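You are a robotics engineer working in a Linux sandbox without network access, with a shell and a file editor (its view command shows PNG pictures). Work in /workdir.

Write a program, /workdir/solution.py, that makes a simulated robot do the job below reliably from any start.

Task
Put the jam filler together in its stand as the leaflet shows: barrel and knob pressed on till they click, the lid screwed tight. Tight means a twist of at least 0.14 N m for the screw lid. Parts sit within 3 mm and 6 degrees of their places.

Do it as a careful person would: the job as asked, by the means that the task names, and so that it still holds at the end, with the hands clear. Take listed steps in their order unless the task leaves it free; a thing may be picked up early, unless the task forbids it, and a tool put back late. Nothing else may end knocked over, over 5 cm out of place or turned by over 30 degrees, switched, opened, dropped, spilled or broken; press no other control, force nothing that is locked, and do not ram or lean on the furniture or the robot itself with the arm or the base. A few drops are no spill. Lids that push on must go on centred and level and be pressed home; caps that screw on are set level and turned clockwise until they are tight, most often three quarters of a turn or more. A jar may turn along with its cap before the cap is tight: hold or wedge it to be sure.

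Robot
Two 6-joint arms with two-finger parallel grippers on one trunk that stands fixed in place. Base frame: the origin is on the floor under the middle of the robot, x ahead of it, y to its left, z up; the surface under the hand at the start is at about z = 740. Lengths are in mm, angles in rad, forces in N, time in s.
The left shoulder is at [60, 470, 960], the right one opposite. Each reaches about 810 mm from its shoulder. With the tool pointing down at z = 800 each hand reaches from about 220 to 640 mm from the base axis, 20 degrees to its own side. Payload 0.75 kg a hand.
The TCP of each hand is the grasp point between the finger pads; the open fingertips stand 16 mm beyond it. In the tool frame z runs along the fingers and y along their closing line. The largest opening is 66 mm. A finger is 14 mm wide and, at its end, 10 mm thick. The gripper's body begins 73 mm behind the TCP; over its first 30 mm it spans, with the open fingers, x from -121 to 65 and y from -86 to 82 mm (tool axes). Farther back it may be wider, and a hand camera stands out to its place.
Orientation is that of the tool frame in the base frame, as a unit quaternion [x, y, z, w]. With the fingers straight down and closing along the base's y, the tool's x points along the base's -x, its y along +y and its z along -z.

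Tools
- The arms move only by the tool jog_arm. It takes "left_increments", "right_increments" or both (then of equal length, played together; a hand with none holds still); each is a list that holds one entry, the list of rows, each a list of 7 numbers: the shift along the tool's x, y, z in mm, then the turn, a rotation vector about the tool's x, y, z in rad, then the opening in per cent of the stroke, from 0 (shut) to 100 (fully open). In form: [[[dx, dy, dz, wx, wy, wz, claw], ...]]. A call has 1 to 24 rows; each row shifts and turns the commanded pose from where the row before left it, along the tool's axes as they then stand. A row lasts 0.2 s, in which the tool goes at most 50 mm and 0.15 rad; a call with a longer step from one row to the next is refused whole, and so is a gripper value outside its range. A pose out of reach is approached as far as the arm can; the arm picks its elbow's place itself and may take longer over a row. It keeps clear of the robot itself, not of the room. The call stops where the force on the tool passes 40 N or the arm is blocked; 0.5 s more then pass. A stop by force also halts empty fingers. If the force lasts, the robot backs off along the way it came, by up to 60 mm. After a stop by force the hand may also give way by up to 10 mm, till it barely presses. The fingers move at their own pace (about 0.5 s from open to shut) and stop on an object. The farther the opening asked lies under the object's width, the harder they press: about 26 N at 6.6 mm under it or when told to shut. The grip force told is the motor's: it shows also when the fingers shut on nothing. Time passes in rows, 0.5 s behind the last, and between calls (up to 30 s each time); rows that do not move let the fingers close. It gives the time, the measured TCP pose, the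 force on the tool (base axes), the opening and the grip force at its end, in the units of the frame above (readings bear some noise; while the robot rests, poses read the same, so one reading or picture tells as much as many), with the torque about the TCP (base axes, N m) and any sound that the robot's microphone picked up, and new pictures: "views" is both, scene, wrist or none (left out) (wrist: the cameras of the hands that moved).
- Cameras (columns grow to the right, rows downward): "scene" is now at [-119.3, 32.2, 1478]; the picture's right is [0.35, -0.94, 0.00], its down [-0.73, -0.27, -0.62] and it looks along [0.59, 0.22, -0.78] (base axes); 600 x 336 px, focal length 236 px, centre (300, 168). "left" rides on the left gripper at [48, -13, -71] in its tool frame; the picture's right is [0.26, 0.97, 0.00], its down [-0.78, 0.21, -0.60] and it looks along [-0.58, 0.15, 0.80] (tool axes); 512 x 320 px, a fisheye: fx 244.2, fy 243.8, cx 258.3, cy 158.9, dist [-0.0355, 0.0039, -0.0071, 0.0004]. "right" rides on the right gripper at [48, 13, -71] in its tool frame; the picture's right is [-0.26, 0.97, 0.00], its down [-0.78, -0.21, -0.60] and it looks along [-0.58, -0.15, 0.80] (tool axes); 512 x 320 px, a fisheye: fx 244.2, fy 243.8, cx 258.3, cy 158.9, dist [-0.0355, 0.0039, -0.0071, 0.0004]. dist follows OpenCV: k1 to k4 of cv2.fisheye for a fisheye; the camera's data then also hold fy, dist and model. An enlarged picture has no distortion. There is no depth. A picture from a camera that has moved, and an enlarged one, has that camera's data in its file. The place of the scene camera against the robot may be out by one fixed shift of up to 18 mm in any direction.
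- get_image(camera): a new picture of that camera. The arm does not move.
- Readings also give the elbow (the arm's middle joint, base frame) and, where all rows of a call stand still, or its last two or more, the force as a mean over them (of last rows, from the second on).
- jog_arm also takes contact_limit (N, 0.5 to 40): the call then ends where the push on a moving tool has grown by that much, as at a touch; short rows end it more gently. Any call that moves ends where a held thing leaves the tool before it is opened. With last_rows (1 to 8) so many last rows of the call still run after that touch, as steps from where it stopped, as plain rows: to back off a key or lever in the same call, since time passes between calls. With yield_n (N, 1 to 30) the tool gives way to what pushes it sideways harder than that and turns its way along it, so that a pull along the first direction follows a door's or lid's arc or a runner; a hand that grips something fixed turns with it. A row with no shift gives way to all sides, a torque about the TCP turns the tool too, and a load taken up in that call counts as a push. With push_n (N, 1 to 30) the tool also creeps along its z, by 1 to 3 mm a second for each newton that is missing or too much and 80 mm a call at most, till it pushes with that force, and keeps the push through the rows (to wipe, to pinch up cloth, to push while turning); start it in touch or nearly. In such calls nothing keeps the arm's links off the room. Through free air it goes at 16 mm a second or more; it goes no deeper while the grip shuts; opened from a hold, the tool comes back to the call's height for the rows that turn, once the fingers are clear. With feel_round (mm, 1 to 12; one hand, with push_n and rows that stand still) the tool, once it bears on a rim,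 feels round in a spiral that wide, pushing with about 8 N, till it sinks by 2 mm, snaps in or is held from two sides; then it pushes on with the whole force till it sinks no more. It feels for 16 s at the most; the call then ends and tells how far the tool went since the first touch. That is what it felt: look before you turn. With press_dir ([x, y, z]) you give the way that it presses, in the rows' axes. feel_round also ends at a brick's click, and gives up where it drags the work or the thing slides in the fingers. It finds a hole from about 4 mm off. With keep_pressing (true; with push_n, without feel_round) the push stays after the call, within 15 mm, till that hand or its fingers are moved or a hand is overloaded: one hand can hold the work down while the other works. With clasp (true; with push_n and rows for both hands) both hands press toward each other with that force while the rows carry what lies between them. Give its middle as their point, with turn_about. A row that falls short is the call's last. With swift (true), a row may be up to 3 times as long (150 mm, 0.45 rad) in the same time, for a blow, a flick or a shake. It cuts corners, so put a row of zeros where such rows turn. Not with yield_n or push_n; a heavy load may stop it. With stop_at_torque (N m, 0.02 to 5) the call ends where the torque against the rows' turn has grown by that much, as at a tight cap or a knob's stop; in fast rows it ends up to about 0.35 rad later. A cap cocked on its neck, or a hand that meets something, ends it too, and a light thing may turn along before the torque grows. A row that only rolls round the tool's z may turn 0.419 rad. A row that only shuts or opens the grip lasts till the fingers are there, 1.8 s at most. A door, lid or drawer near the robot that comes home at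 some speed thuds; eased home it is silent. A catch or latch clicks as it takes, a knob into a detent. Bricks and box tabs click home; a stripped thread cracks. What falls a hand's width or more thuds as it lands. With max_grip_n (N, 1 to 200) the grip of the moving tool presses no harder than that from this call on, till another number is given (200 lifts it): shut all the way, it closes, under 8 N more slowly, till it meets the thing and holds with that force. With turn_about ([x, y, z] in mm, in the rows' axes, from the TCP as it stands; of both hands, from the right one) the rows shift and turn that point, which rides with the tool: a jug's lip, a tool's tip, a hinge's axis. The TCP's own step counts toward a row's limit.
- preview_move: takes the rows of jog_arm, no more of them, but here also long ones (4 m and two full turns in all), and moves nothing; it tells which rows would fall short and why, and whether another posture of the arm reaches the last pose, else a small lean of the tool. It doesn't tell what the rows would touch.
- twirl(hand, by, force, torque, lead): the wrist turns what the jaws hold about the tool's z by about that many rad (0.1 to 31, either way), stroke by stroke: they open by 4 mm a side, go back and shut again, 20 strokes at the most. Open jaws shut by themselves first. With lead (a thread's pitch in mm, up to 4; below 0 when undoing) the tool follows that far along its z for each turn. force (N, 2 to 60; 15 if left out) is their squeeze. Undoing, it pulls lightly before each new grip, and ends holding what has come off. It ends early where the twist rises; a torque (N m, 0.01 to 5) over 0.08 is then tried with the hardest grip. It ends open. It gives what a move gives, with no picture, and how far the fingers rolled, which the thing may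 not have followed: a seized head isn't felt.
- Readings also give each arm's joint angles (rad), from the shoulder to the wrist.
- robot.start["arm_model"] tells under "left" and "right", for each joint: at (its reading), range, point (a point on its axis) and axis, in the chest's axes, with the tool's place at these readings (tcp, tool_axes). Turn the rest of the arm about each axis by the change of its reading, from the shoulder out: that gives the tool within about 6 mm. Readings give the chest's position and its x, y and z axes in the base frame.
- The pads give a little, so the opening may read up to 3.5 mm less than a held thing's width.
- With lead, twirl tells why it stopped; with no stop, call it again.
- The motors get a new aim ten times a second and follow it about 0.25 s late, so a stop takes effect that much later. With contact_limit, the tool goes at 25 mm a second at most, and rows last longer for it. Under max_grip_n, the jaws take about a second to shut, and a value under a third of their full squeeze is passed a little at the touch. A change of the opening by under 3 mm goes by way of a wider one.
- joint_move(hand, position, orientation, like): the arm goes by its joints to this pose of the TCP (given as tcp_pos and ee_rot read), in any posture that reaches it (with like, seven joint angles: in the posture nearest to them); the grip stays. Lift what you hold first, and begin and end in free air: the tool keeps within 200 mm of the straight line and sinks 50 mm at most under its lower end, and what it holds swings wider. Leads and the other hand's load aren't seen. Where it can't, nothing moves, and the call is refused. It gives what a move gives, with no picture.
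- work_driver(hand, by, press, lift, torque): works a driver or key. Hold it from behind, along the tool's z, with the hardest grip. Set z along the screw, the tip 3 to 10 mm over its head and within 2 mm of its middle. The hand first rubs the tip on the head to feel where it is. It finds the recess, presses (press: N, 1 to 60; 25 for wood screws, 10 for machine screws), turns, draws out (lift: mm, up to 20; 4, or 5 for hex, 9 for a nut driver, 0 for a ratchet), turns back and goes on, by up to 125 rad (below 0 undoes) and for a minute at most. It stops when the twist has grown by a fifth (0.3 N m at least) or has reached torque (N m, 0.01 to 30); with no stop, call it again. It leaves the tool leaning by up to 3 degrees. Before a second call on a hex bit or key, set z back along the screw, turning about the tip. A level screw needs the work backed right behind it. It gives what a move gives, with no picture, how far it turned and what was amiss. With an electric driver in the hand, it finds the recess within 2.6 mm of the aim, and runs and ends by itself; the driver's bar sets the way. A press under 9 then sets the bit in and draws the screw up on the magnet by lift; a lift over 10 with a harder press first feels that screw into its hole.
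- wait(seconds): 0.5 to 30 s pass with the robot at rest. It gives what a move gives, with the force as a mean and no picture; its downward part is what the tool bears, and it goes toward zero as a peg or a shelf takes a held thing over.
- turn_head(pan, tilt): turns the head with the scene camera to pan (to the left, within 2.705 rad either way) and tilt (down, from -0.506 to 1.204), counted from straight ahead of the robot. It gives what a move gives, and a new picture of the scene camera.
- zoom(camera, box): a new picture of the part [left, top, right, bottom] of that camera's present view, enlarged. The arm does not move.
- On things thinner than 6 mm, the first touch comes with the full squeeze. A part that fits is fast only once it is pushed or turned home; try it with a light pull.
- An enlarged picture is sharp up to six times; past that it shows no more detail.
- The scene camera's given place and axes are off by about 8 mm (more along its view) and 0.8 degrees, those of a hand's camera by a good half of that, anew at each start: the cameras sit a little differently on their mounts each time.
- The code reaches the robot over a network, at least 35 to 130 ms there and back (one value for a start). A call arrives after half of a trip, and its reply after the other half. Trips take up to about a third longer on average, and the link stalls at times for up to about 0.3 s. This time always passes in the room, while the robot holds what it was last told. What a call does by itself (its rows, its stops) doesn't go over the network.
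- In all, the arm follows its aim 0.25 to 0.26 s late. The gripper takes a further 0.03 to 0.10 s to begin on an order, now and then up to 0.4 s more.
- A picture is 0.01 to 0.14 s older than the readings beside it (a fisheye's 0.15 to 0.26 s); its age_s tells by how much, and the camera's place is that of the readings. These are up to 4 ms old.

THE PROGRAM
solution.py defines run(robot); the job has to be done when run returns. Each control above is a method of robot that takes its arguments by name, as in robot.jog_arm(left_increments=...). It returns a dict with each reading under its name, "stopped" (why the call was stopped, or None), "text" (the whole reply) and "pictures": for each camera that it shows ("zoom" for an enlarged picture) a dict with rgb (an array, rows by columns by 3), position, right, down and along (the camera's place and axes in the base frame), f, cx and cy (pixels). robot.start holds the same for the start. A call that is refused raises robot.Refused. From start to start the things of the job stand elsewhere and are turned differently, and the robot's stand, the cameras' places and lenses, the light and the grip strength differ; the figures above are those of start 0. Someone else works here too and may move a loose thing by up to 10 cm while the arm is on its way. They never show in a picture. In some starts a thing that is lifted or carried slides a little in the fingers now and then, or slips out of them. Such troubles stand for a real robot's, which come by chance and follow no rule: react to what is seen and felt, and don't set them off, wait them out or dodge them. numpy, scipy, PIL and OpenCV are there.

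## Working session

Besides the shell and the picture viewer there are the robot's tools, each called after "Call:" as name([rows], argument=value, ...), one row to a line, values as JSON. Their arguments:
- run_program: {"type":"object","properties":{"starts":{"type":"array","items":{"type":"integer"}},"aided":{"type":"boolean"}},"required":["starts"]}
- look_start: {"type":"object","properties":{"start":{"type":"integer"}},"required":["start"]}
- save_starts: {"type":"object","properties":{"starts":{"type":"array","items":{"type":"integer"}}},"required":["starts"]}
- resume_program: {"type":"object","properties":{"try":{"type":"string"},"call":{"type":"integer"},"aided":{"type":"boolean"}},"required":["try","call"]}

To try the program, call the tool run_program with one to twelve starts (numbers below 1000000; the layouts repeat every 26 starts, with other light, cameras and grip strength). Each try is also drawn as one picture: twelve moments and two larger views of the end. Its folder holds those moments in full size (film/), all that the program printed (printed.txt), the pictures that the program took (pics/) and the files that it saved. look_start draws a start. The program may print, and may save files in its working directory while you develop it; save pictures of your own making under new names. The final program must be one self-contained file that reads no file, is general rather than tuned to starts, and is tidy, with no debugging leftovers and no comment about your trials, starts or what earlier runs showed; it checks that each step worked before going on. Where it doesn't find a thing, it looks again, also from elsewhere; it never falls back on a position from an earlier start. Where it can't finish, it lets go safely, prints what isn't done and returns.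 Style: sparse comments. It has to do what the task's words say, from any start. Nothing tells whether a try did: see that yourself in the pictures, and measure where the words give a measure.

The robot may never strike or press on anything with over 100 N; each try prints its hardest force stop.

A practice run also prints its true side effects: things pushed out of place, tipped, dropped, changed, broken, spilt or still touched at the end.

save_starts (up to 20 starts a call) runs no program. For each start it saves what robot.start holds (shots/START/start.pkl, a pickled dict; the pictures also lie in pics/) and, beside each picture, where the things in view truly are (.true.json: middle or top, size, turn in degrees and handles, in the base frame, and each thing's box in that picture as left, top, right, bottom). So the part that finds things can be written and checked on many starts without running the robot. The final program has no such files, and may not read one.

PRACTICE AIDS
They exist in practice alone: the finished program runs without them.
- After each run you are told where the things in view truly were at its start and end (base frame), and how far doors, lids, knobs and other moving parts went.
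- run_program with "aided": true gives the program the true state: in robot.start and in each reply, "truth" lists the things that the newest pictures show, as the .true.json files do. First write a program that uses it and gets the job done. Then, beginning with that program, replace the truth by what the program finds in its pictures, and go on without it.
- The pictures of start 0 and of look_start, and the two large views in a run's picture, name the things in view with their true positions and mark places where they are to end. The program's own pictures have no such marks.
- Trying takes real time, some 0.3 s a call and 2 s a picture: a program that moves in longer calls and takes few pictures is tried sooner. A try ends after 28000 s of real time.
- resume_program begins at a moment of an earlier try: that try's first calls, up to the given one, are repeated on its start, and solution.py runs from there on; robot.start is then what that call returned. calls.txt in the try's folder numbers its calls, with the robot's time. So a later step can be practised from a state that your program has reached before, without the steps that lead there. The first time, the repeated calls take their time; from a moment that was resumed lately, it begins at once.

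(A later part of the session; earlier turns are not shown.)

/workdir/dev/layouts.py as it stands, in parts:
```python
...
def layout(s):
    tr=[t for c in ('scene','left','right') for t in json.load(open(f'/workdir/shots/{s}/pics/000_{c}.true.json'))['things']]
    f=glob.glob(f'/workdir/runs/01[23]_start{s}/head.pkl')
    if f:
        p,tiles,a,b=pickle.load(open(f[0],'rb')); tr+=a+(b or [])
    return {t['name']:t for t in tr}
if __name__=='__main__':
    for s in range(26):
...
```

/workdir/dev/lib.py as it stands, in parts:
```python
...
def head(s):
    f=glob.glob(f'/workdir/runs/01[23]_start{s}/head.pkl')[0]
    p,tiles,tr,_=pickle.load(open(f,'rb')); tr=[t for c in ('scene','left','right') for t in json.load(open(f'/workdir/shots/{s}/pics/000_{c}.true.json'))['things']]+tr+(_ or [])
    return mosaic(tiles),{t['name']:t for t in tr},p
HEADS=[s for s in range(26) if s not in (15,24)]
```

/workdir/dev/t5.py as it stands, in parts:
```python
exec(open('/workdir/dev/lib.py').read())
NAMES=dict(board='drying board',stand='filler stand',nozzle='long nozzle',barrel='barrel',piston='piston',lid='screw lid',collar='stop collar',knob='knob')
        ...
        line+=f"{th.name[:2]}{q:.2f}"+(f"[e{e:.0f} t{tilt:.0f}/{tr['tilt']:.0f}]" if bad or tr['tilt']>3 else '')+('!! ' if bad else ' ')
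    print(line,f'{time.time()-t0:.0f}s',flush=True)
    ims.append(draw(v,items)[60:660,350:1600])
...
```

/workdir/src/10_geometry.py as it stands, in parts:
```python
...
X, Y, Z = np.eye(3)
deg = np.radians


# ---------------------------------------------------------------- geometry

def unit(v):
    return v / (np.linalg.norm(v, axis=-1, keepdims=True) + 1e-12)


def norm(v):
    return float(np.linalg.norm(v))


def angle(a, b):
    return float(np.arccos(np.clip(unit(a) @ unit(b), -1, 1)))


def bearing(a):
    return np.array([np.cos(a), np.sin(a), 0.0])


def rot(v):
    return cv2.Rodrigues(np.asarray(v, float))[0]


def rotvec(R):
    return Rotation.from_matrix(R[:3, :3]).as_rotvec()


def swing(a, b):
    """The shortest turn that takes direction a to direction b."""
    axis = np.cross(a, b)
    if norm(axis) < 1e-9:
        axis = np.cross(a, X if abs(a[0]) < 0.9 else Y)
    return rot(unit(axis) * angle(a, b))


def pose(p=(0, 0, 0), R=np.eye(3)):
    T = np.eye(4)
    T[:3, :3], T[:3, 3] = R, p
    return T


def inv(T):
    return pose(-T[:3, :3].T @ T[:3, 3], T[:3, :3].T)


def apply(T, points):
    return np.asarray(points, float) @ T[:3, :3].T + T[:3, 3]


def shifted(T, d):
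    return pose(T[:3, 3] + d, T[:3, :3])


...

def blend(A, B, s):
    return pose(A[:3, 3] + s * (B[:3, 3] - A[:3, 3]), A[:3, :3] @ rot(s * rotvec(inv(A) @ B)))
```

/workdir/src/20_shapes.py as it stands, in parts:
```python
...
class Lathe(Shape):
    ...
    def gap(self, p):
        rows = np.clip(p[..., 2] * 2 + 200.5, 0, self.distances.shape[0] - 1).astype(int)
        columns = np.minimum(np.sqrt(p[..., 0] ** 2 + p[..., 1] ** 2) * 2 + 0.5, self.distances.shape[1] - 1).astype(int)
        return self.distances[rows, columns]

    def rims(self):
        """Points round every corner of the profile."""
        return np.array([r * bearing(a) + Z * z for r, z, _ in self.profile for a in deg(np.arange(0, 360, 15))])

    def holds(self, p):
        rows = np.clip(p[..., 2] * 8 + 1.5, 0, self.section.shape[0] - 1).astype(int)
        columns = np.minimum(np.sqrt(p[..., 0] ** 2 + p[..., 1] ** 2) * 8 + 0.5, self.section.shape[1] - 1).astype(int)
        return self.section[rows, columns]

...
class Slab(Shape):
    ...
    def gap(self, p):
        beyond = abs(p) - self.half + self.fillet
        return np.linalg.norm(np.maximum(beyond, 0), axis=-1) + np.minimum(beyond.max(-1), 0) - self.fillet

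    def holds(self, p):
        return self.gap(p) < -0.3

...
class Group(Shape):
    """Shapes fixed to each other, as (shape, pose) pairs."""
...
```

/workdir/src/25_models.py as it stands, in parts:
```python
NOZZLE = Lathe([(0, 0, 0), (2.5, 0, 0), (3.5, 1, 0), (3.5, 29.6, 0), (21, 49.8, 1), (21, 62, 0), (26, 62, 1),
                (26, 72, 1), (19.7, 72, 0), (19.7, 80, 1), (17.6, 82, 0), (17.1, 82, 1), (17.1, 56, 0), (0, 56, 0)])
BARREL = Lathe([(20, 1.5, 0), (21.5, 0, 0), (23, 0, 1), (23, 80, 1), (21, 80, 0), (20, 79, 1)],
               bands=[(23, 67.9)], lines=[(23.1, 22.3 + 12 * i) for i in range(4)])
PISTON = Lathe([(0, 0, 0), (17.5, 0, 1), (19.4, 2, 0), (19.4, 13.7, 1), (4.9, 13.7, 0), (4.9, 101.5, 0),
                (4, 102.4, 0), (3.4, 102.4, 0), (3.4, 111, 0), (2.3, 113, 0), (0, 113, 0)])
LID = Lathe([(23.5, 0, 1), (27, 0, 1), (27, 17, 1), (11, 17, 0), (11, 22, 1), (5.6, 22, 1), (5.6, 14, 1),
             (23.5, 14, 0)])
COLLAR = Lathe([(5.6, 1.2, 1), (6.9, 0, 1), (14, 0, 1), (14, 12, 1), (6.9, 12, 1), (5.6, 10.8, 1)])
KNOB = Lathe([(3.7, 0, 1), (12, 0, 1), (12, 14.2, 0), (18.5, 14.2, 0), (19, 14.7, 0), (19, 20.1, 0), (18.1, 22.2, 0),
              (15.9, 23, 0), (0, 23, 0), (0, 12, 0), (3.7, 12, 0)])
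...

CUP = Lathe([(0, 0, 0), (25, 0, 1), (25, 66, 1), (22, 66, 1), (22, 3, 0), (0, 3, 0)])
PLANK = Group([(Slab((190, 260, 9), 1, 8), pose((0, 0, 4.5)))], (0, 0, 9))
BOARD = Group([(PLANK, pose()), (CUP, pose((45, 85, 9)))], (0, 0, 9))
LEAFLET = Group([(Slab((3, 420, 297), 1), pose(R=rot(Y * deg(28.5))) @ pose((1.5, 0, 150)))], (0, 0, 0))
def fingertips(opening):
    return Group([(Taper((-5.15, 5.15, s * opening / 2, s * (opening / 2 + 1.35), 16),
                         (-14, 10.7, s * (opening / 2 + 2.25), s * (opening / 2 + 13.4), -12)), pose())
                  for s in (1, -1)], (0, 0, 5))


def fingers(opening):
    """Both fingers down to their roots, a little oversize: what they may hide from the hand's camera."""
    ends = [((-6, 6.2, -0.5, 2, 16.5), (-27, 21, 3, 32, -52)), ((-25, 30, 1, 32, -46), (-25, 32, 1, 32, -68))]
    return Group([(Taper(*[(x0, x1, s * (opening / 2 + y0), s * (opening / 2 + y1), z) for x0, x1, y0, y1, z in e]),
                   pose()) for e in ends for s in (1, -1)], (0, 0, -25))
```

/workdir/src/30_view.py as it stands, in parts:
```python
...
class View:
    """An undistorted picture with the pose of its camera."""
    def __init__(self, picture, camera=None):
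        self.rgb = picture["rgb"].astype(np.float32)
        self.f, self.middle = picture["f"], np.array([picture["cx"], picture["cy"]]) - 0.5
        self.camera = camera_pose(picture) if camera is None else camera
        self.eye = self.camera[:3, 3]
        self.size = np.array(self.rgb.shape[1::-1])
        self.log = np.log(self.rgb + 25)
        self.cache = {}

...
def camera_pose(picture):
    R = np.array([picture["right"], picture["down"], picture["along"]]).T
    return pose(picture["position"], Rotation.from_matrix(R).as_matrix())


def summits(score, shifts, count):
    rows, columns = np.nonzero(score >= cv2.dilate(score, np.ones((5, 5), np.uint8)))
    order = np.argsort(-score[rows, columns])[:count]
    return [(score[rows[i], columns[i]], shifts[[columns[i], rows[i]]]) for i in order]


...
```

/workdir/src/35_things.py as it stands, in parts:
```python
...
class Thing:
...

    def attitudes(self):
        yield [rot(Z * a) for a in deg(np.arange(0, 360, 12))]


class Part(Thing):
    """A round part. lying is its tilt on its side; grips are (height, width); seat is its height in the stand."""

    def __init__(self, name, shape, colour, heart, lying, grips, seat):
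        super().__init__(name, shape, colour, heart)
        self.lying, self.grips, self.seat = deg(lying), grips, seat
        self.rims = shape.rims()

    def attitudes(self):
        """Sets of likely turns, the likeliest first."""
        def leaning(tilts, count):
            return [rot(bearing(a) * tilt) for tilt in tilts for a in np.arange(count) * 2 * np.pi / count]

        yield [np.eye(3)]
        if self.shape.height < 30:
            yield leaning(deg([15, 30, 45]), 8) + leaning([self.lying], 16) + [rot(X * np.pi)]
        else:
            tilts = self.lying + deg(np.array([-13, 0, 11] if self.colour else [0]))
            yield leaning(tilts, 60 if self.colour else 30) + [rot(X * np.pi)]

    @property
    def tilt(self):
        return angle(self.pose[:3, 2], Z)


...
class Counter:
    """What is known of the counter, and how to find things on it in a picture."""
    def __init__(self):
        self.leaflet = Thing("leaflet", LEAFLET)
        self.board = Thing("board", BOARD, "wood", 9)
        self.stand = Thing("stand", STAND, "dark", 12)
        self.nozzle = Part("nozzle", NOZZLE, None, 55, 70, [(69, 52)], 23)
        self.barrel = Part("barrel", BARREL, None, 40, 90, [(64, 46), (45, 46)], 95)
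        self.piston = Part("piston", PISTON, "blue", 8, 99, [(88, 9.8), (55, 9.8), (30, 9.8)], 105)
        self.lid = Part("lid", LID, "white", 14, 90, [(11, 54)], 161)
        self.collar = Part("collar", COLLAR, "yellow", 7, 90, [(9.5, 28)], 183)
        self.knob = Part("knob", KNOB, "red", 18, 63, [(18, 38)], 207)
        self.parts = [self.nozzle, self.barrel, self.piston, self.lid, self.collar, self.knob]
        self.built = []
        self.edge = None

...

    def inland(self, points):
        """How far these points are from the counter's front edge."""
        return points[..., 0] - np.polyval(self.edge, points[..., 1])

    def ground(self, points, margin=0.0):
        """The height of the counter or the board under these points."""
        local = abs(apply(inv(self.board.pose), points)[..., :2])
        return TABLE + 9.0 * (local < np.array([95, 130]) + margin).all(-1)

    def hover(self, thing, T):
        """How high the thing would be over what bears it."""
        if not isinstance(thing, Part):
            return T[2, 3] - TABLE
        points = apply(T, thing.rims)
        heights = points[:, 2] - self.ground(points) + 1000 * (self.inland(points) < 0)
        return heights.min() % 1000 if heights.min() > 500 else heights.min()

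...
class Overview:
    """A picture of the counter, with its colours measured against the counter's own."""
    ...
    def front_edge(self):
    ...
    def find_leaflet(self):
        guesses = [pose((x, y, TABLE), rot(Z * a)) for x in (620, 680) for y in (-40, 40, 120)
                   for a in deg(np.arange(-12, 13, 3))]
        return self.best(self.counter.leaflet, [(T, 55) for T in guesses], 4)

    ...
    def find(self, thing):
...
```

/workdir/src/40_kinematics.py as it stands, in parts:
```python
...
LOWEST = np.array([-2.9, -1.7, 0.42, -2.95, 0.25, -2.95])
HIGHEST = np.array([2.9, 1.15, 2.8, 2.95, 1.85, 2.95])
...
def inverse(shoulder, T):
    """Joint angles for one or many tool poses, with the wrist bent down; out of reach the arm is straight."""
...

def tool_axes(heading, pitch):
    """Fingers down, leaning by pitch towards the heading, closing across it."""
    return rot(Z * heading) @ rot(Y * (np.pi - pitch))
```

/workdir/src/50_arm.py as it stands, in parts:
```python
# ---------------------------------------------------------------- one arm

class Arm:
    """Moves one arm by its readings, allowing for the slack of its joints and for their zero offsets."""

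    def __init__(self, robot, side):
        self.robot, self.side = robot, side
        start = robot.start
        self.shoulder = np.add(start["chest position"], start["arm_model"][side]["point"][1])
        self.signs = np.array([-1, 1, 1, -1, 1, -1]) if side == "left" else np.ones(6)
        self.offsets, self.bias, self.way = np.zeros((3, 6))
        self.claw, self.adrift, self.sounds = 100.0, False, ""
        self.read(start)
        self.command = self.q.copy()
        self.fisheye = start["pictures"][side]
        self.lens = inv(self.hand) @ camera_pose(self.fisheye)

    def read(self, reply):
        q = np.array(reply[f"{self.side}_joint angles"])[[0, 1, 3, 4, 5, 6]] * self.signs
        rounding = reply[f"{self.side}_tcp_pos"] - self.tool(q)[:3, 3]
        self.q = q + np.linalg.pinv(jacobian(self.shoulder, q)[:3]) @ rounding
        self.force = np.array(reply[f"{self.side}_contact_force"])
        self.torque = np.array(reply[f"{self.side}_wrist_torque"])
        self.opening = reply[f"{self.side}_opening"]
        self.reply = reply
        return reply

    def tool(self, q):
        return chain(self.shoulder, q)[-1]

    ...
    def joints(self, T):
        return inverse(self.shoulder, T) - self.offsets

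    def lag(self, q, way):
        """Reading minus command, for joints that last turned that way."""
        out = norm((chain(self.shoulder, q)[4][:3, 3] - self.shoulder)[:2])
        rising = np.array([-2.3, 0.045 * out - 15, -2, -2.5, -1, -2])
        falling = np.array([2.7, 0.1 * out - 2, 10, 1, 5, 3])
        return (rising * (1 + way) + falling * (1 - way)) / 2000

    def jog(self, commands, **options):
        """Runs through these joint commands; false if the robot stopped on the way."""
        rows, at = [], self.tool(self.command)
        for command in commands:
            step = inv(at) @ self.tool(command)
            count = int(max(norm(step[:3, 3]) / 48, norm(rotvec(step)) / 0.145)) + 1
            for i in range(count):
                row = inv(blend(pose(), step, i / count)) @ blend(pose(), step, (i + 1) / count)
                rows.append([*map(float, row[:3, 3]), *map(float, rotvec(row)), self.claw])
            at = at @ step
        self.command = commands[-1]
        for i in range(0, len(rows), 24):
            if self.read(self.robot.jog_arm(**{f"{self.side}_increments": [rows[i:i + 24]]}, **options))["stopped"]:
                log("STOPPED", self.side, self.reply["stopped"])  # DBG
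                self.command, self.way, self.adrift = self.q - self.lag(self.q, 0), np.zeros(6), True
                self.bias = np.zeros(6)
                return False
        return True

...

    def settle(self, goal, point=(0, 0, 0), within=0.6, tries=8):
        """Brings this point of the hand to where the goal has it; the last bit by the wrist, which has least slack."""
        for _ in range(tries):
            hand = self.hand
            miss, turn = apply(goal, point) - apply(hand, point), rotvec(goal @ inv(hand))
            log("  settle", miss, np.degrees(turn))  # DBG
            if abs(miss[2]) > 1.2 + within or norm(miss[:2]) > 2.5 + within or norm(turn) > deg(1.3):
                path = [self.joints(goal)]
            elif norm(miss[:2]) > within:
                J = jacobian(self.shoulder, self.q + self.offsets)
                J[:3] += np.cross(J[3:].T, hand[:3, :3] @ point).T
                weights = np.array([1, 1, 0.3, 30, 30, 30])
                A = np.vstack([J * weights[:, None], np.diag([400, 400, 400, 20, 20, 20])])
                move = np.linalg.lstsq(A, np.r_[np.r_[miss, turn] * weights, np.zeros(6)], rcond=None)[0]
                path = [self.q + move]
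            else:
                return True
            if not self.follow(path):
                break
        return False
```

```bash
cd /workdir && sleep 100; cat /tmp/t5a.txt /tmp/t5b.txt; cat runs/016_start6/calls.txt | head -8; python3 -c "
import pickle;d=pickle.load(open('shots/0/start.pkl','rb'));print([k for k in d])"
```

```text
 0 e319 lf0.99 bo0.59 st0.85 kn0.88 co0.67[e5 t27/26] pi0.88 li0.80 no0.77 ba0.67[e1 t90/90]  15s
 1 e259 lf0.96 bo0.79 st0.81 kn0.91 co0.82 pi0.81 li0.81 no0.73 ba0.82  11s
 2 e251 lf0.93 bo0.80 st0.81 kn0.88 co0.80 pi0.82 li0.79 no0.71 ba0.77  10s
 3 e251 lf0.99 bo0.75 st0.81 kn0.91 co0.64[e1 t40/40] pi0.86 li0.79 no0.73 ba0.75  8s
 4 e341 lf0.92 bo0.75 st0.84 kn0.89 co0.81 pi0.79[e6 t109/109] li0.80[e3 t11/11] no0.72 ba0.82  10s
 5 e251 lf0.85 bo0.66 st0.82 kn0.90 co0.82 pi0.58 li0.83 no0.76 ba0.70  14s
 6 e251 lf0.94 bo0.49 st0.82[e17 t1/0]!! kn0.89[e14 t0/0]!! co0.82 pi0.86 li0.86[e6 t13/14] no0.67 ba0.79  13s
 7 e243 lf0.95 bo0.77 st0.82 kn0.91 co0.83 pi0.89 li0.82 no0.71 ba0.60[e4 t92/90]  20s
 8 e247 lf0.97 bo0.72 st0.82 kn0.90 co0.81[e3 t30/33] pi0.72[e3 t82/83] li0.80 no0.77 ba0.74  14s
 9 e241 lf0.92 bo0.76 st0.78 kn0.86 co0.81 pi0.77 li0.82 no0.68 ba0.72  13s
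10 e243 lf0.99 bo0.55 st0.77 kn0.87 co0.81 pi0.85 li0.81 no0.69 ba0.68  16s
11 e261 lf0.86 bo0.64 st0.81 kn0.89 co0.82 pi0.79 li0.82 no0.71 ba0.68  16s
12 e237 lf0.93 bo0.79 st0.80 kn0.92 co0.81 pi0.87 li0.79 no0.76 ba0.64[e2 t92/90]  15s
13 e239 lf0.99 bo0.84 st0.80 kn0.85 co0.82 pi0.88 li0.81 no0.73 ba0.78  9s
14 e285 lf0.82 bo0.76 st0.80 kn0.91 co0.78 pi0.77 li0.81 no0.79 ba0.83  10s
16 e313 lf0.83 bo0.62 st0.85 kn0.88 co0.82 pi0.84 li0.80 no0.68 ba0.67  10s
17 e295 lf0.91 bo0.74 st0.84 kn0.69 co0.83 pi0.78 li0.84 no0.72 ba0.65  11s
18 e243 lf0.86 bo0.78 st0.83 kn0.92[e5 t15/61]!! co0.84 pi0.86 li0.74 no0.73 ba0.69  12s
19 e255 lf0.89 bo0.80 st0.81 kn0.89 co0.80 pi0.86 li0.82 no0.68 ba0.77  11s
20 e247 lf0.99 bo0.75 st0.74 kn0.88 co0.74 pi0.80 li0.81 no0.71 ba0.69  14s
21 e267 lf0.98 bo0.60 st0.83 kn0.86 co0.82 pi0.83 li0.82 no0.79 ba0.66  13s
22 e305 lf0.98 bo0.82 st0.77 kn0.88 co0.79 pi0.77[e6 t99/99] li0.81 no0.69 ba0.74[e6 t91/90]  19s
23 e275 lf0.97 bo0.78 st0.77 kn0.88 co0.79 pi0.81 li0.79 no0.74 ba0.75  17s
25 e325 lf0.97 bo0.74 st0.80 kn0.90 co0.81 pi0.84 li0.83[e1 t13/12] no0.76 ba0.64  16s
1 2.1 s joint_move
2 3.7 s joint_move
3 5.2 s jog_arm
4 6.2 s jog_arm
5 7.0 s jog_arm
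6 7.7 s jog_arm
7 8.5 s jog_arm
8 9.3 s jog_arm
['stopped', 'text', 'time', 'left_tcp_pos', 'left_ee_rot', 'left_contact_force', 'left_wrist_torque', 'left_opening', 'left_gripper_force', 'left_joint angles', 'left_elbow', 'right_tcp_pos', 'right_ee_rot', 'right_contact_force', 'right_wrist_torque', 'right_opening', 'right_gripper_force', 'right_joint angles', 'right_elbow', 'chest position', 'chest axes', 'head pan, tilt', 'pictures', 'arm_model']
```

```bash
cd /workdir && python3 - <<'EOF'
import re
p='src/10_geometry.py'; s=open(p).read()
s=s.replace('''deg = np.radians
''','''deg = np.radians


class Trouble(Exception):
    """A step did not work."""
''',1)
s=s.replace('''def blend(A, B, s):''','''def backed(T, d):
    return shifted(T, -d * T[:3, 2])


def levelled(T):
    """The same place and z axis, with the y axis level."""
    return pose(T[:3, 3], rot(Z * np.arctan2(T[1, 2], T[0, 2])) @ rot(Y * angle(T[:3, 2], Z)))


def aimed(hand, within, T):
    """The hand pose nearest to this one that brings a round thing, posed so within it, to T."""
    R = swing(hand[:3, :3] @ within[:3, 2], T[:3, 2]) @ hand[:3, :3]
    return pose(T[:3, 3] - R @ within[:3, 3], R)


def blend(A, B, s):''')
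open(p,'w').write(s)

p='src/35_things.py'; s=open(p).read()
a=s.index('class Part(Thing):'); b=s.index('    def attitudes(self):\n        """Sets')
s=s[:a]+'''class Part(Thing):
    """A round part. lying is its tilt on its side; seat is its height in the stand, and entry how far over
    that it first meets the rest; grips are (height, width), the first for fitting it, with the hand
    leaning within leans.
    """

    def __init__(self, name, shape, colour, heart, lying, seat, entry, grips, leans):
        super().__init__(name, shape, colour, heart)
        self.lying, self.seat, self.entry, self.grips, self.leans = deg(lying), seat, entry, grips, deg(leans)
        self.rims = shape.rims()

'''+s[b:]
a=s.index('        self.nozzle = Part('); b=s.index('        self.parts = [')
s=s[:a]+'''        self.nozzle = Part("nozzle", NOZZLE, None, 55, 70, 23, 22, [(69, 52)], (15, 45))
        self.barrel = Part("barrel", BARREL, None, 40, 90, 95, 10, [(62, 46), (40, 46), (18, 46)], (5, 25))
        self.piston = Part("piston", PISTON, "blue", 8, 99, 105, 70, [(86, 9.8), (55, 9.8), (32, 9.8)], (5, 25))
        self.lid = Part("lid", LID, "white", 14, 90, 161, 43, [(11, 54)], (5, 35))
        self.collar = Part("collar", COLLAR, "yellow", 7, 90, 183, 35, [(9.5, 28)], (5, 35))
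        self.knob = Part("knob", KNOB, "red", 18, 63, 207, 11, [(18, 38), (7, 24)], (15, 35))
'''+s[b:]
s=s.replace('''    def inland(self, points):''','''    def clearance(self, balls, without=()):
        """The least gap from balls (x, y, z, radius along the last axis) to any thing but the board's plank."""
        points = balls[..., :3]
        bodies = self.bodies([self.board, *without]) + [(CUP, self.board.pose @ CUP_PLACE)]
        return (np.min([shape.gap(apply(inv(T), points)) for shape, T in bodies], 0) - balls[..., 3]).min(-1)

    def seat(self, part):
        """Where the part belongs."""
        return pose(apply(self.stand.pose, Z * part.seat))

    def inland(self, points):''')
open(p,'w').write(s)

p='src/25_models.py'; s=open(p).read()
s=s.replace('''

CUP = Lathe''','''
CUP = Lathe''').replace('BOARD = Group([(PLANK, pose()), (CUP, pose((45, 85, 9)))], (0, 0, 9))','CUP_PLACE = pose((45, 85, 9))\nBOARD = Group([(PLANK, pose()), (CUP, CUP_PLACE)], (0, 0, 9))')
s+='''

def hand_balls(opening):
    """The gripper as balls (x, y, z, radius) in the tool's frame; the fingers come first."""
    finger = [(0, 4, 10, 6), (0, 6, 0, 8), (-2, 8, -12, 11), (-3, 12, -28, 16), (-3, 17, -48, 22)]
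    return np.array([(x, s * (opening / 2 + y), z, r) for x, y, z, r in finger for s in (1, -1)]
                    + [(0, y, -90, 28) for y in (-66, -33, 0, 33, 66)] + [(46, y, -88, 28) for y in (-14, 14)]
                    + [(x, 0, -104, 34) for x in (-38, -68, -98)] + [(0, 0, z, 42) for z in (-130, -165, -200)])
'''
open(p,'w').write(s)

p='src/50_arm.py'; s=open(p).read()
a=s.index('class Arm:'); b=s.index('    def read(self, reply):')
s=s[:a]+'''class Arm:
    """Moves one arm by its readings, allowing for the slack of its joints and for their zero offsets."""

    def __init__(self, robot, side):
        self.robot, self.side = robot, side
        start = robot.start
        self.shoulder = np.add(start["chest position"], start["arm_model"][side]["point"][1])
        self.signs = np.array([-1, 1, 1, -1, 1, -1]) if side == "left" else np.ones(6)
        self.offsets, self.bias, self.way = np.zeros((3, 6))
        self.claw = 100.0
        self.read(start)
        self.command = self.q.copy()

'''+s[b:]
a=s.index('    def jog(self, commands'); b=s.index('    def settle(')
s=s[:a]+'''    def check(self, reply):
        if self.read(reply)["stopped"]:
            self.command, (self.bias, self.way) = self.q - self.lag(self.q, 0), np.zeros((2, 6))
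            raise Stopped(f"the {self.side} arm was stopped ({reply['stopped']})")

    def go(self, q):
        """Goes by the joints, which also ties the command to a known pose again."""
        self.way, self.bias = np.sign(q - self.q), np.zeros(6)
        self.command = q - self.lag(q, self.way)
        T = self.tool(self.command)
        self.check(self.robot.joint_move(hand=self.side, position=T[:3, 3].tolist(),
                                         orientation=Rotation.from_matrix(T[:3, :3]).as_quat().tolist(),
                                         like=np.insert(self.command * self.signs, 2, 0).tolist()))

    def jog(self, commands, **options):
        """Runs through these joint commands."""
        rows, at = [], self.tool(self.command)
        for command in commands:
            step = inv(at) @ self.tool(command)
            count = int(max(norm(step[:3, 3]) / 48, norm(rotvec(step)) / 0.145)) + 1
            for i in range(count):
                row = inv(blend(pose(), step, i / count)) @ blend(pose(), step, (i + 1) / count)
                rows.append([*map(float, row[:3, 3]), *map(float, rotvec(row)), self.claw])
            at = at @ step
        self.command = commands[-1]
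        for i in range(0, len(rows), 24):
            self.check(self.robot.jog_arm(**{f"{self.side}_increments": [rows[i:i + 24]]}, **options))

    def grip(self, opening):
        self.claw = float(min(100, opening / WIDEST * 100))
        self.jog([self.command])

    def follow(self, path, extra=0.0):
        """Passes through these joint readings, with something extra on the commands."""
        at, commands = self.q, []
        for q in path:
            self.way = np.where(abs(q - at) > 0.001, np.sign(q - at), 0.6 * self.way)
            commands.append(q - self.lag(q, self.way) - self.bias + extra)
            at = q
        self.before, self.wanted = self.q, at
        self.jog(commands)

    def learn(self):
        """Takes note of how far the joints fell short of a move in free air."""
        moved = abs(self.q - self.before) > 0.001
        self.bias += np.where(moved, 0.7, 0.5) * (abs(self.way) == 1) * (self.q - self.wanted)
        self.bias = self.bias.clip(-0.03, 0.03)

    def line(self, goal, stride=20):
        start = self.hand
        step = inv(start) @ goal
        count = int(max(norm(step[:3, 3]) / stride, norm(rotvec(step)) / 0.1)) + 1
        path = np.array([self.joints(blend(start, goal, (i + 1) / count)) for i in range(count)])
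        if abs(np.diff(np.vstack([self.q, path]), axis=0)).max() > 0.6 or margin(path).min() < -0.12:
            raise Trouble(f"the {self.side} arm cannot follow a straight way")
        self.follow(path)
        self.learn()

'''+s[b:]
s=s.replace('''            if not self.follow(path):
                break
        return False
''','''            self.follow(path)
            self.learn()
        return False
''')
s=s.replace('''# ---------------------------------------------------------------- one arm
''','''# ---------------------------------------------------------------- one arm

WIDEST = 66.0


class Stopped(Trouble):
    """The robot ended a move by itself."""

''')
s=s.rstrip()+'''


class Hand(Arm):
    """An arm with its camera, and the part that it holds."""

    def __init__(self, robot, side):
        super().__init__(robot, side)
        self.fisheye = {k: v for k, v in robot.start["pictures"][side].items() if k != "rgb"}
        self.lens = inv(self.hand) @ camera_pose(self.fisheye)
        self.mount = pose()
        self.part, self.held, self.width = None, None, 0.0
        self.sightings = []

    def pixels(self, points, hand):
        """Where the points show in the fisheye picture with the hand at that pose."""
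        x, y, z = np.moveaxis(apply(inv(hand @ self.mount @ self.lens), points), -1, 0)
        c, out = self.fisheye, np.hypot(x, y) + 1e-9
        a = np.arctan2(out, z).clip(0, 1.4)
        a *= np.polyval([*c["dist"][::-1], 1], a * a) / out
        return np.stack([c["cx"] + c["f"] * a * x, c["cy"] + c["fy"] * a * y], -1)

    def look(self, points):
        """An enlarged picture that takes in these points as far as it can."""
        pixels = self.pixels(np.vstack(points), self.hand).clip(0, (512, 320))
        half = int(np.clip(np.ptp(pixels, axis=0).max() / 2 + 4, 50, 160))
        corner = np.clip((pixels.min(0) + pixels.max(0)) / 2 - half, 0, np.array([512, 320]) - 2 * half).astype(int)
        self.read(self.robot.wait(seconds=0.5))
        picture = self.robot.zoom(camera=self.side, box=[*corner.tolist(), *(corner + 2 * half).tolist()])["pictures"]["zoom"]
        return View(picture, self.hand @ self.mount @ inv(self.tool(self.q)) @ camera_pose(picture))

    def screens(self, hand=None, with_part=True):
        """What the hand brings into its own pictures."""
        hand = self.hand if hand is None else hand
        carried = [(self.part.shape, hand @ self.held)] if self.part and with_part else []
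        return [(fingers(self.opening), hand)] + carried

    def gauge(self):
        """Finds the fingertips in the picture, and so how the camera sits on the hand."""
        self.grip(30)
        shape = fingertips(self.opening)
        view = self.look([cloud(apply(self.hand, Z * 3), 30)])
        view = View(dict(view.picture, rgb=np.maximum(view.rgb, 0.55 * np.percentile(view.rgb, 75))), view.camera)
        T, quality = view.find(shape, self.hand, 8, depths=(-5, 0, 5), slack=(8, 0.004))
        log("gauge", self.side, quality, (inv(self.hand) @ T)[:3, 3]); shot(view, [(shape, T)], f"gauge {quality:.2f}")  # DBG
        if quality > 0.6:
            self.mount = inv(T) @ self.hand @ self.mount
        self.grip(WIDEST)
        return quality > 0.6

    def balls(self, hands, opening):
        """Gripper and forearm as balls, for one or many poses of the hand."""
        local = hand_balls(opening)
        points = np.einsum("...ij,bj->...bi", hands[..., :3, :3], local[:, :3]) + hands[..., None, :3, 3]
        yaw, lean, bend = np.moveaxis(inverse(self.shoulder, hands)[..., :3], -1, 0)
        slope = lean + bend
        forearm = np.stack([np.cos(yaw) * np.sin(slope), np.sin(yaw) * np.sin(slope), np.cos(slope)], -1)
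        points = np.concatenate([points, points[..., -1:, :] - forearm[..., None, :] * np.arange(50, 301, 50)[:, None]], -2)
        radii = np.broadcast_to(np.r_[local[:, 3], [42] * 6][:, None], points.shape[:-1] + (1,))
        return np.concatenate([points, radii], -1)
'''
open(p,'w').write(s)

p='src/40_kinematics.py'; s=open(p).read()
s=s.replace('''def tool_axes(''','''def margin(q):
    """How far the joints keep within their ranges."""
    return np.minimum(q - LOWEST, HIGHEST - q).min(-1)


def tool_axes(''')
open(p,'w').write(s)

p='src/30_view.py'; s=open(p).read()
s=s.replace('''        self.rgb = picture["rgb"].astype(np.float32)
''','''        self.picture, self.rgb = picture, picture["rgb"].astype(np.float32)
''')
s=s.replace('''def summits(''','''def cloud(centre, radius):
    """Points on a ball."""
    return centre + radius * unit(np.indices((3, 3, 3)).reshape(3, -1).T - 1.0)


def summits(''')
open(p,'w').write(s)
EOF
cat > src/60_planner.py <<'EOF'


# ---------------------------------------------------------------- planning

PINCH = 10.0
STANDOFF = 55.0
LEANS = deg(np.arange(-180, 180, 10))
GRASPS = np.array([[pose(R=tool_axes(spin, lean)) @ pose(-Z * PINCH) for spin in deg(np.arange(0, 360, 10))]
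                   for lean in LEANS])


def spread(width):
    """How far the fingers open to take something this wide."""
    return min(WIDEST, width + 24)


def moved(hands, shifts):
    hands = hands.copy()
    hands[..., :3, 3] += shifts
    return hands


class Planner:
    """Chooses grasps, places to put a part down on the way, and routes."""

    def __init__(self, counter, arms):
        self.counter, self.arms = counter, arms

    def room(self, arm, hands, opening, part=None):
        """The least gap round hand and forearm, leaving out that part. The fingers may come near the ground."""
        balls = arm.balls(hands, opening)
        floor = balls[..., 2] - balls[..., 3] - self.counter.ground(balls[..., :3], 6)
        floor[..., :10] = 8 + 5 * floor[..., :10]
        return np.minimum(floor.min(-1), self.counter.clearance(balls, [part]))

    def options(self, arm, part, T, fitting=False):
        """For each grip and lean: the cost of the best way round the part to hold it at T, and that hand pose."""
        T = levelled(T)
        hands = np.array([T @ pose(Z * height) @ GRASPS for height, _ in part.grips])
        allowed = (hands[..., 2, 2] < -0.3) & (abs(hands[..., 2, 1]) < 0.3)
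        if fitting:
            allowed[1:] = False
            allowed[:, (LEANS < part.leans[0]) | (LEANS > part.leans[1])] = False
        costs = np.full(allowed.shape, np.inf)
        for i, (_, width) in enumerate(part.grips):
            at = hands[i][allowed[i]]
            stations = np.array([at, moved(at, -STANDOFF * at[:, :3, 2]), moved(at, Z * (part.entry + 30 if fitting else 40))])
            q = inverse(arm.shoulder, stations) - arm.offsets
            free = margin(q).min(0)
            good = (free > 0.04) & (np.ptp(q, axis=0).max(-1) < 0.8)
            if not good.any():
                continue
            at, q, stations = at[good], q[0, good], stations[:, good]
            room = self.room(arm, stations[:2], spread(width), part).min(0)
            body = arm.balls(at, spread(width))[:, 10:]
            room = np.minimum(room, 8 + (part.shape.gap(apply(inv(T), body[..., :3])) - body[..., 3]).min(-1))
            cost = (4 * (1 - room / 25).clip(0) ** 2 + 2 * (1 - free[good] / 0.4).clip(0) ** 2 + 0.3 * q[:, 3] ** 2
                    + 0.05 * q[:, 5] ** 2 + 20 * at[:, 2, 1] ** 2 + 2 * (1 + at[:, 2, 2]) + 2 * at[:, 2, 0].clip(0) + 0.3 * i)
            costs[(i, *np.array(np.nonzero(allowed[i]))[:, good])] = np.where(room > 3, cost, np.inf)
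        if fitting:
            costs += 6 * (LEANS - part.leans.mean())[:, None] ** 2
        best = costs.argmin(2)[..., None]
        return np.take_along_axis(costs, best, 2)[..., 0], np.take_along_axis(hands, best[..., None, None], 2)[:, :, 0]

    def spots(self, part, count=5):
        """Free, even places that both arms reach."""
        counter = self.counter
        grid = np.array([(x, y, 0.0) for x in range(290, 600, 15) for y in range(-180, 240, 15)])
        rim = grid[:, None] + [(part.shape.reach + 8) * bearing(a) for a in deg(np.arange(0, 360, 30))]
        even = (np.ptp(counter.ground(rim), axis=1) == 0) & (counter.inland(rim).min(1) > 15)
        grid[:, 2] = counter.ground(grid)
        room = counter.clearance(np.insert(grid[:, None] + np.outer([10, 50], Z), 3, part.shape.reach, -1), [part])
        far = np.max([np.linalg.norm((grid - arm.shoulder)[:, :2], axis=1) for arm in self.arms], 0)
        score = np.where(even & (room > 10), room.clip(0, 45) - 0.3 * far.clip(560) + 0.3 * counter.inland(grid).clip(0, 110), -np.inf)
        chosen = []
        while len(chosen) < count and np.isfinite(score.max()):
            chosen.append(grid[score.argmax()])
            score[np.linalg.norm(grid - chosen[-1], axis=1) < 50] = -np.inf
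        return chosen

    def rests(self, part):
        """Poses in which the part could be put down, each with a cost."""
        turns = [(np.eye(3), 0.0)] * (part is not self.counter.nozzle)
        turns += [(rot(bearing(a) * part.lying), 2.0 if part.shape.height > 30 else 8.0) for a in deg(np.arange(0, 360, 30))]
        for spot in self.spots(part):
            for R, cost in turns:
                T = pose(spot - R @ part.shape.centre, R)
                yield shifted(T, -Z * self.counter.hover(part, T)), cost

    def plan(self, part):
        """The first move of the cheapest way into the stand: arm, grip, hand poses at both ends, and the rest if any."""
        def table(T, fitting=False):
            found = [self.options(arm, part, T, fitting) for arm in self.arms]
            return np.array([f[0] for f in found]), np.array([f[1] for f in found])

        start = table(part.pose)
        ends = [(None, table(self.counter.seat(part), True), 0.0)]
        if (start[0] + ends[0][1][0]).min() > 4.5:
            rests = [(T, table(T), cost + 3) for T, cost in self.rests(part)]
            costs = np.array([ends[0][1][0]] + [r[1][0] for r in rests]).reshape(len(rests) + 1, -1)
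            links = np.array([(row + costs).min(1) for row in costs])
            onward = np.r_[0, np.full(len(rests), np.inf)]
            for _ in range(3):
                onward[1:] = (links[1:] + onward).min(1) + [r[2] for r in rests]
            ends += [(T, found, cost) for (T, found, _), cost in zip(rests, onward[1:])]
        rest, (costs, hands), cost = min(ends, key=lambda end: (start[0] + end[1][0]).min() + end[2])
        total = start[0] + costs + cost
        if not np.isfinite(total.min()):
            raise Trouble(f"no hand can bring the {part.name} to the stand")
        best = np.unravel_index(total.argmin(), total.shape)
        log(f"plan {part.name}: {self.arms[best[0]].side} grip {best[1]} lean {np.degrees(LEANS[best[2]]):.0f} cost {start[0][best]:.1f}+{costs[best]:.1f}+{cost:.1f}", None if rest is None else (rest[:3, 3], rest[:3, 2]))  # DBG
        return self.arms[best[0]], part.grips[best[1]], start[1][best], hands[best], rest

    def gaps(self, arm, hands):
        """The least gap round the hand and its load at each of these poses."""
        room = self.room(arm, hands, arm.opening, arm.part)
        if arm.part:
            points = np.array([apply(hand @ arm.held, arm.part.rims[::3]) for hand in hands])
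            floor = (points[..., 2] - self.counter.ground(points)).min(1)
            room = np.min([room, floor, self.counter.clearance(np.insert(points, 3, 2, -1), [arm.part])], 0)
        return room

    def route(self, arm, goal):
        """Joint readings to pass on the way to the goal, lifted as far as is needed to keep clear."""
        def above(T, height):
            return np.clip(arm.joints(shifted(T, Z * height)), LOWEST + 0.01, HIGHEST - 0.01)

        best = (-np.inf, None)
        lifts = (0, 40, 90, 150, 220)
        for first, last in sorted(((a, b) for a in lifts for b in lifts), key=sum):
            route = [above(arm.hand, first)] * (first > 0) + [above(goal, last)] * (last > 0) + [arm.joints(goal)]
            path = np.vstack([np.linspace(a, b, int(abs(b - a).max() / 0.04) + 2) for a, b in zip([arm.q] + route, route)])
            hands = np.array([arm.tool(q + arm.offsets) for q in path])
            room = self.gaps(arm, hands)
            leeway = [room[i] - 3 + 0.25 * np.linalg.norm(hands[:, :3, 3] - hands[i, :3, 3], axis=1) for i in (0, -1)]
            spare = (room - np.minimum(np.minimum(*leeway), 35)).min()
            if spare >= 0:
                return route
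            best = max(best, (spare, route), key=lambda b: b[0])
        log("  tight route", best[0])  # DBG
        if best[0] < -25:
            raise Trouble(f"the {arm.side} arm finds no clear way")
        return best[1]
EOF
cat > dev/t6.py <<'EOF'
exec(open('/workdir/dev/lib.py').read())
sys.path.insert(0,'/workdir/dev'); from layouts import layout,NAMES
from types import SimpleNamespace as NS
def log(*a): print('   ',*a)
def truepose(th,t):
    yaw,tilt=np.radians([t['yaw'],t['tilt']]); c=np.array(t['centre'])
    if th.name=='stand': R=rot(Z*yaw); return pose(np.r_[(c-R@[0,12,0])[:2],740],R)
    if th.name=='board': return pose(np.r_[c[:2],740],rot(Z*yaw))
    R=rot(Z*yaw)@rot(X*tilt); return pose(c-R@th.shape.centre,R)
def world(s):
    c=Counter(); L=layout(s)
    if s in HEADS:
        m,t,p=head(s); v=View(m); o=Overview(v,c); c.edge=o.front_edge(); c.leaflet.pose,q=o.find_leaflet()
    else: c.edge=(0,250); c.leaflet.pose=pose((660,40,740))
    for th in [c.board,c.stand]+c.parts: th.pose=truepose(th,L[NAMES[th.name]])
    if s in HEADS:
        c2=Counter(); c2.edge=c.edge; c2.leaflet.pose=c.leaflet.pose; o=Overview(v,c2); c2.board.pose=c.board.pose
        for th,t2 in zip(c.parts,c2.parts):
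            if th.tilt>0.1:
                T,q=o.find(t2); cen=apply(th.pose,th.shape.centre); th.pose=pose(cen-T[:3,:3]@th.shape.centre,T[:3,:3]); th.pose=shifted(th.pose,-Z*c.hover(th,th.pose))
    return c
if __name__=='__main__':
  st=pickle.load(open('shots/0/start.pkl','rb')); arms=[Hand(NS(start=st),s) for s in ('right','left')]
  for s in map(int,sys.argv[1:]):
    c=world(s); pl=Planner(c,arms); out=f'{s:2d} '; t0=time.time(); lines=[]
    def log(*a): lines.append(a[0])
    for part in c.parts:
        out+=part.name[:2]+':'
        for k in range(5):
            try: arm,grip,a,b,rest=pl.plan(part)
            except Trouble as e: out+='FAIL '; break
            w=lines[-1].split(); out+=f"{arm.side[0].upper()}{w[6]}({w[8].rsplit('+',1)[0]})"
            if rest is None: out+='  '; break
            out+='~' if rest[2,2]<0.9 else '>'
            part.pose=rest
        part.pose=c.seat(part)
    print(out,f'{time.time()-t0:.0f}s',flush=True)
EOF
export OMP_NUM_THREADS=1; (python3 dev/t6.py $(seq 0 12) > /tmp/a.txt 2>&1 &); python3 dev/t6.py $(seq 13 25) > /tmp/b.txt 2>&1; sleep 20; cat /tmp/a.txt /tmp/b.txt
```

```text
Traceback (most recent call last):
  File "/workdir/dev/t6.py", line 30, in <module>
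    try: arm,grip,a,b,rest=pl.plan(part)
                           ~~~~~~~^^^^^^
  File "/workdir/src/60_planner.py", line 96, in plan
    start = table(part.pose)
  File "/workdir/src/60_planner.py", line 93, in table
    found = [self.options(arm, part, T, fitting) for arm in self.arms]
             ~~~~~~~~~~~~^^^^^^^^^^^^^^^^^^^^^^^
  File "/workdir/src/60_planner.py", line 48, in options
    q = inverse(arm.shoulder, stations) - arm.offsets
        ~~~~~~~^^^^^^^^^^^^^^^^^^^^^^^^
  File "/workdir/src/40_kinematics.py", line 32, in inverse
    forearm = Rotation.from_euler("ZY", np.stack([yaw, lean + bend], -1)).as_matrix()
              ~~~~~~~~~~~~~~~~~~~^^^^^^^^^^^^^^^^^^^^^^^^^^^^^^^^^^^^^^^^
  File "scipy/spatial/transform/_rotation.pyx", line 1428, in scipy.spatial.transform._rotation.Rotation.from_euler
  File "scipy/spatial/transform/_rotation.pyx", line 541, in scipy.spatial.transform._rotation._format_angles
ValueError: Expected `angles` to be at most 2-dimensional with width equal to number of axes specified, got (3, 540, 2) for shape
Traceback (most recent call last):
  File "/workdir/dev/t6.py", line 30, in <module>
    try: arm,grip,a,b,rest=pl.plan(part)
                           ~~~~~~~^^^^^^
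  File "/workdir/src/60_planner.py", line 96, in plan
    start = table(part.pose)
  File "/workdir/src/60_planner.py", line 93, in table
    found = [self.options(arm, part, T, fitting) for arm in self.arms]
             ~~~~~~~~~~~~^^^^^^^^^^^^^^^^^^^^^^^
  File "/workdir/src/60_planner.py", line 48, in options
    q = inverse(arm.shoulder, stations) - arm.offsets
        ~~~~~~~^^^^^^^^^^^^^^^^^^^^^^^^
  File "/workdir/src/40_kinematics.py", line 32, in inverse
    forearm = Rotation.from_euler("ZY", np.stack([yaw, lean + bend], -1)).as_matrix()
              ~~~~~~~~~~~~~~~~~~~^^^^^^^^^^^^^^^^^^^^^^^^^^^^^^^^^^^^^^^^
  File "scipy/spatial/transform/_rotation.pyx", line 1428, in scipy.spatial.transform._rotation.Rotation.from_euler
  File "scipy/spatial/transform/_rotation.pyx", line 541, in scipy.spatial.transform._rotation._format_angles
ValueError: Expected `angles` to be at most 2-dimensional with width equal to number of axes specified, got (3, 540, 2) for shape
```

```bash
cd /workdir && python3 - <<'EOF'
p='src/40_kinematics.py'; s=open(p).read()
s=s.replace('''    forearm = Rotation.from_euler("ZY", np.stack([yaw, lean + bend], -1)).as_matrix()
    M = np.swapaxes(forearm, -1, -2) @ T[..., :3, :3]
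''','''    forearm = Rotation.from_euler("ZY", np.stack([yaw, lean + bend], -1).reshape(-1, 2)).inv().as_matrix()
    M = forearm.reshape(yaw.shape + (3, 3)) @ T[..., :3, :3]
''')
open(p,'w').write(s)
p='src/60_planner.py'; s=open(p).read()
s=s.replace('''            at = hands[i][allowed[i]]
''','''            if not len(at := hands[i][allowed[i]]):
                continue
''')
open(p,'w').write(s)
EOF
export OMP_NUM_THREADS=1; (python3 dev/t6.py $(seq 0 12) > /tmp/a.txt 2>&1 &); python3 dev/t6.py $(seq 13 25) > /tmp/b.txt 2>&1; sleep 15; cat /tmp/a.txt /tmp/b.txt
```

```text
 0 no:L40(0.9+4.6)  ba:L50(2.6+1.4)>R10(0.1+0.1)  pi:R20(0.2+1.6)  li:L20(0.4+0.3)>R10(0.1+2.1)  co:FAIL kn:R20(0.5+0.2)   5s
 1 no:L40(0.8+4.2)  ba:L10(0.0+0.0)>R10(0.0+0.1)  pi:L0(0.0+0.0)>R20(0.1+1.6)  li:FAIL co:L0(0.2+0.1)>R20(0.2+1.8)  kn:L20(0.9+0.2)>R20(0.2+0.2)   13s
 2 no:L20(0.1+3.0)  ba:L30(0.8+0.5)>L10(0.0+0.1)  pi:L10(0.1+1.6)  li:L10(0.2+2.1)  co:R30(0.9+2.1)  kn:L20(4.5+0.2)   6s
 3 no:L40(0.9+4.6)  ba:R20(1.6+0.2)  pi:L10(0.0+0.0)>R10(0.0+1.5)  li:R30(1.1+2.4)  co:L30(0.5+0.5)>R10(0.0+1.9)  kn:L20(0.2+0.2)>R20(0.2+0.2)   11s
 4 no:FAIL ba:FAIL pi:FAIL li:R30(2.6+2.3)  co:L10(0.0+0.5)>R20(0.2+1.8)  kn:R30(0.6+0.3)   7s
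 5 no:L40(1.6+1.6)~R40(1.6+3.7)  ba:L0(0.0+0.0)>R10(0.0+0.1)  pi:L20(0.1+0.1)>R10(0.0+1.6)  li:FAIL co:R30(1.6+2.1)  kn:R30(1.5+0.3)   14s
 6 no:R30(0.5+3.1)  ba:L10(0.0+0.0)>R20(0.5+0.2)  pi:FAIL li:L10(0.3+0.2)>R10(0.1+2.1)  co:L10(0.0+0.2)>R10(0.1+1.9)  kn:R20(0.2+0.2)   7s
 7 no:L30(0.5+3.5)  ba:L20(0.4+0.1)>R20(0.5+0.2)  pi:R10(0.1+1.5)  li:L0(0.0+0.0)>R20(0.2+2.0)  co:L0(0.0+0.1)>R20(0.2+1.8)  kn:L10(2.1+0.0)>R20(0.2+0.2)   10s
 8 no:L50(1.2+1.0)~R40(1.5+3.7)  ba:L10(0.1+0.0)>R10(0.0+0.1)  pi:FAIL li:L10(0.2+0.3)>R10(0.0+2.1)  co:R10(2.0+1.9)  kn:R20(0.3+0.2)   9s
 9 no:L50(1.3+1.0)~R40(1.5+3.7)  ba:L20(0.4+0.2)>R10(0.0+0.1)  pi:L20(0.2+0.2)>R10(0.0+1.7)  li:R30(0.9+2.3)  co:R30(0.9+2.1)  kn:R20(0.2+0.2)   8s
10 no:R40(2.3+3.7)  ba:R20(0.2+0.2)  pi:R20(0.3+1.6)  li:L10(0.0+0.2)>R10(0.0+2.1)  co:L0(0.0+0.1)>R20(0.2+1.8)  kn:L20(0.8+0.2)>R20(0.2+0.2)   8s
11 no:L40(0.8+4.3)  ba:L30(0.7+0.4)>R10(0.2+0.1)  pi:R20(0.1+1.6)  li:L10(0.2+0.0)>R20(0.2+2.0)  co:R10(0.0+1.9)  kn:R30(1.2+0.3)   6s
12 no:L-30(1.4+1.0)~R40(1.4+3.7)  ba:L110(5.2+0.8)~R70(1.1+2.2)>R10(0.0+0.1)  pi:R20(0.3+1.6)  li:L10(0.2+0.1)>R10(0.0+2.1)  co:R20(0.4+1.8)  kn:L0(0.0+0.0)>R20(0.2+0.2)   16s
13 no:L-20(0.9+2.5)~R30(4.8+3.3)  ba:L20(0.1+0.2)>R20(0.2+0.2)  pi:R10(0.0+1.5)  li:R30(1.1+2.5)  co:FAIL kn:L30(0.9+0.5)>R20(0.2+0.2)   8s
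14 no:R40(1.1+3.7)  ba:L10(0.0+0.1)>R10(0.1+0.1)  pi:L10(0.0+0.1)>R10(0.0+1.6)  li:L10(0.1+0.4)>R10(0.0+2.1)  co:FAIL kn:R30(1.2+0.3)   10s
15 no:L20(0.3+3.0)  ba:L10(0.0+0.1)  pi:R20(0.3+1.6)  li:FAIL co:L10(0.1+1.9)  kn:L20(0.4+0.2)   1s
16 no:L-30(1.5+1.1)~R40(1.5+3.7)  ba:L20(0.6+0.1)>R10(0.0+0.1)  pi:L10(0.1+0.3)>R20(0.1+1.6)  li:FAIL co:R30(1.1+2.1)  kn:R30(1.8+0.3)   7s
17 no:L50(1.2+1.0)~R40(1.8+3.7)  ba:L20(0.2+0.1)>R10(0.0+0.1)  pi:L10(0.0+0.1)>R20(0.1+1.6)  li:L10(0.0+0.1)>R20(0.2+2.0)  co:L10(0.0+0.1)>R20(0.2+1.8)  kn:L10(0.1+0.1)>R20(0.2+0.2)   16s
18 no:L50(1.3+1.1)~R40(1.5+3.7)  ba:L0(0.0+0.0)>R10(0.0+0.1)  pi:L10(0.9+0.0)>R10(0.0+1.6)  li:L20(0.2+0.2)>R10(0.0+2.1)  co:R30(0.8+2.1)  kn:L40(1.0+1.0)>R20(0.2+0.2)   18s
19 no:L40(0.8+4.6)  ba:R10(0.0+0.1)  pi:L0(0.0+0.0)>R10(0.0+1.5)  li:L0(0.3+0.0)>R20(0.2+2.0)  co:L10(0.2+0.0)>R20(0.2+1.8)  kn:R30(4.0+0.3)   8s
20 no:L-30(1.7+1.0)~R40(1.4+3.7)  ba:L10(0.2+0.1)>R10(0.0+0.1)  pi:L10(0.0+0.1)>R10(0.0+1.5)  li:FAIL co:L10(0.0+0.2)>R10(0.0+1.9)  kn:R20(0.2+0.2)   14s
21 no:L-20(2.2+1.7)~R40(1.4+3.7)  ba:L20(0.2+0.4)>R10(0.0+0.1)  pi:R20(0.8+1.6)  li:R20(0.4+2.0)  co:L0(0.0+0.1)>R20(0.2+1.8)  kn:L20(0.3+0.2)>R20(0.2+0.2)   11s
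22 no:R30(0.8+3.0)  ba:L110(0.7+0.2)~R60(1.7+1.7)>R10(0.0+0.1)  pi:L70(1.9+2.4)>R20(0.1+1.6)  li:L20(0.5+0.2)>R20(0.2+2.0)  co:FAIL kn:R30(1.0+0.3)   13s
23 no:R30(0.7+3.2)  ba:L10(0.1+0.1)>R10(0.1+0.1)  pi:L20(0.2+0.1)>R10(0.0+1.5)  li:L0(0.0+0.1)>R20(0.2+2.0)  co:L10(0.4+0.0)>R20(0.2+1.8)  kn:L10(0.0+0.0)>R20(0.1+0.2)   12s
24 no:L40(0.9+5.2)  ba:L10(0.0+0.0)>R10(0.0+0.1)  pi:R20(0.2+1.6)  li:R30(1.2+2.4)  co:L0(0.0+0.1)>R20(0.2+1.8)  kn:R20(1.2+0.2)   7s
25 no:L40(1.2+1.6)~R40(1.6+3.6)  ba:L10(0.0+0.1)>R10(0.1+0.1)  pi:L10(0.1+0.3)>R20(0.1+1.6)  li:L20(0.3+0.3)>R20(0.2+2.0)  co:L10(0.1+0.2)>R20(0.2+1.8)  kn:R30(1.4+0.3)   8s
```

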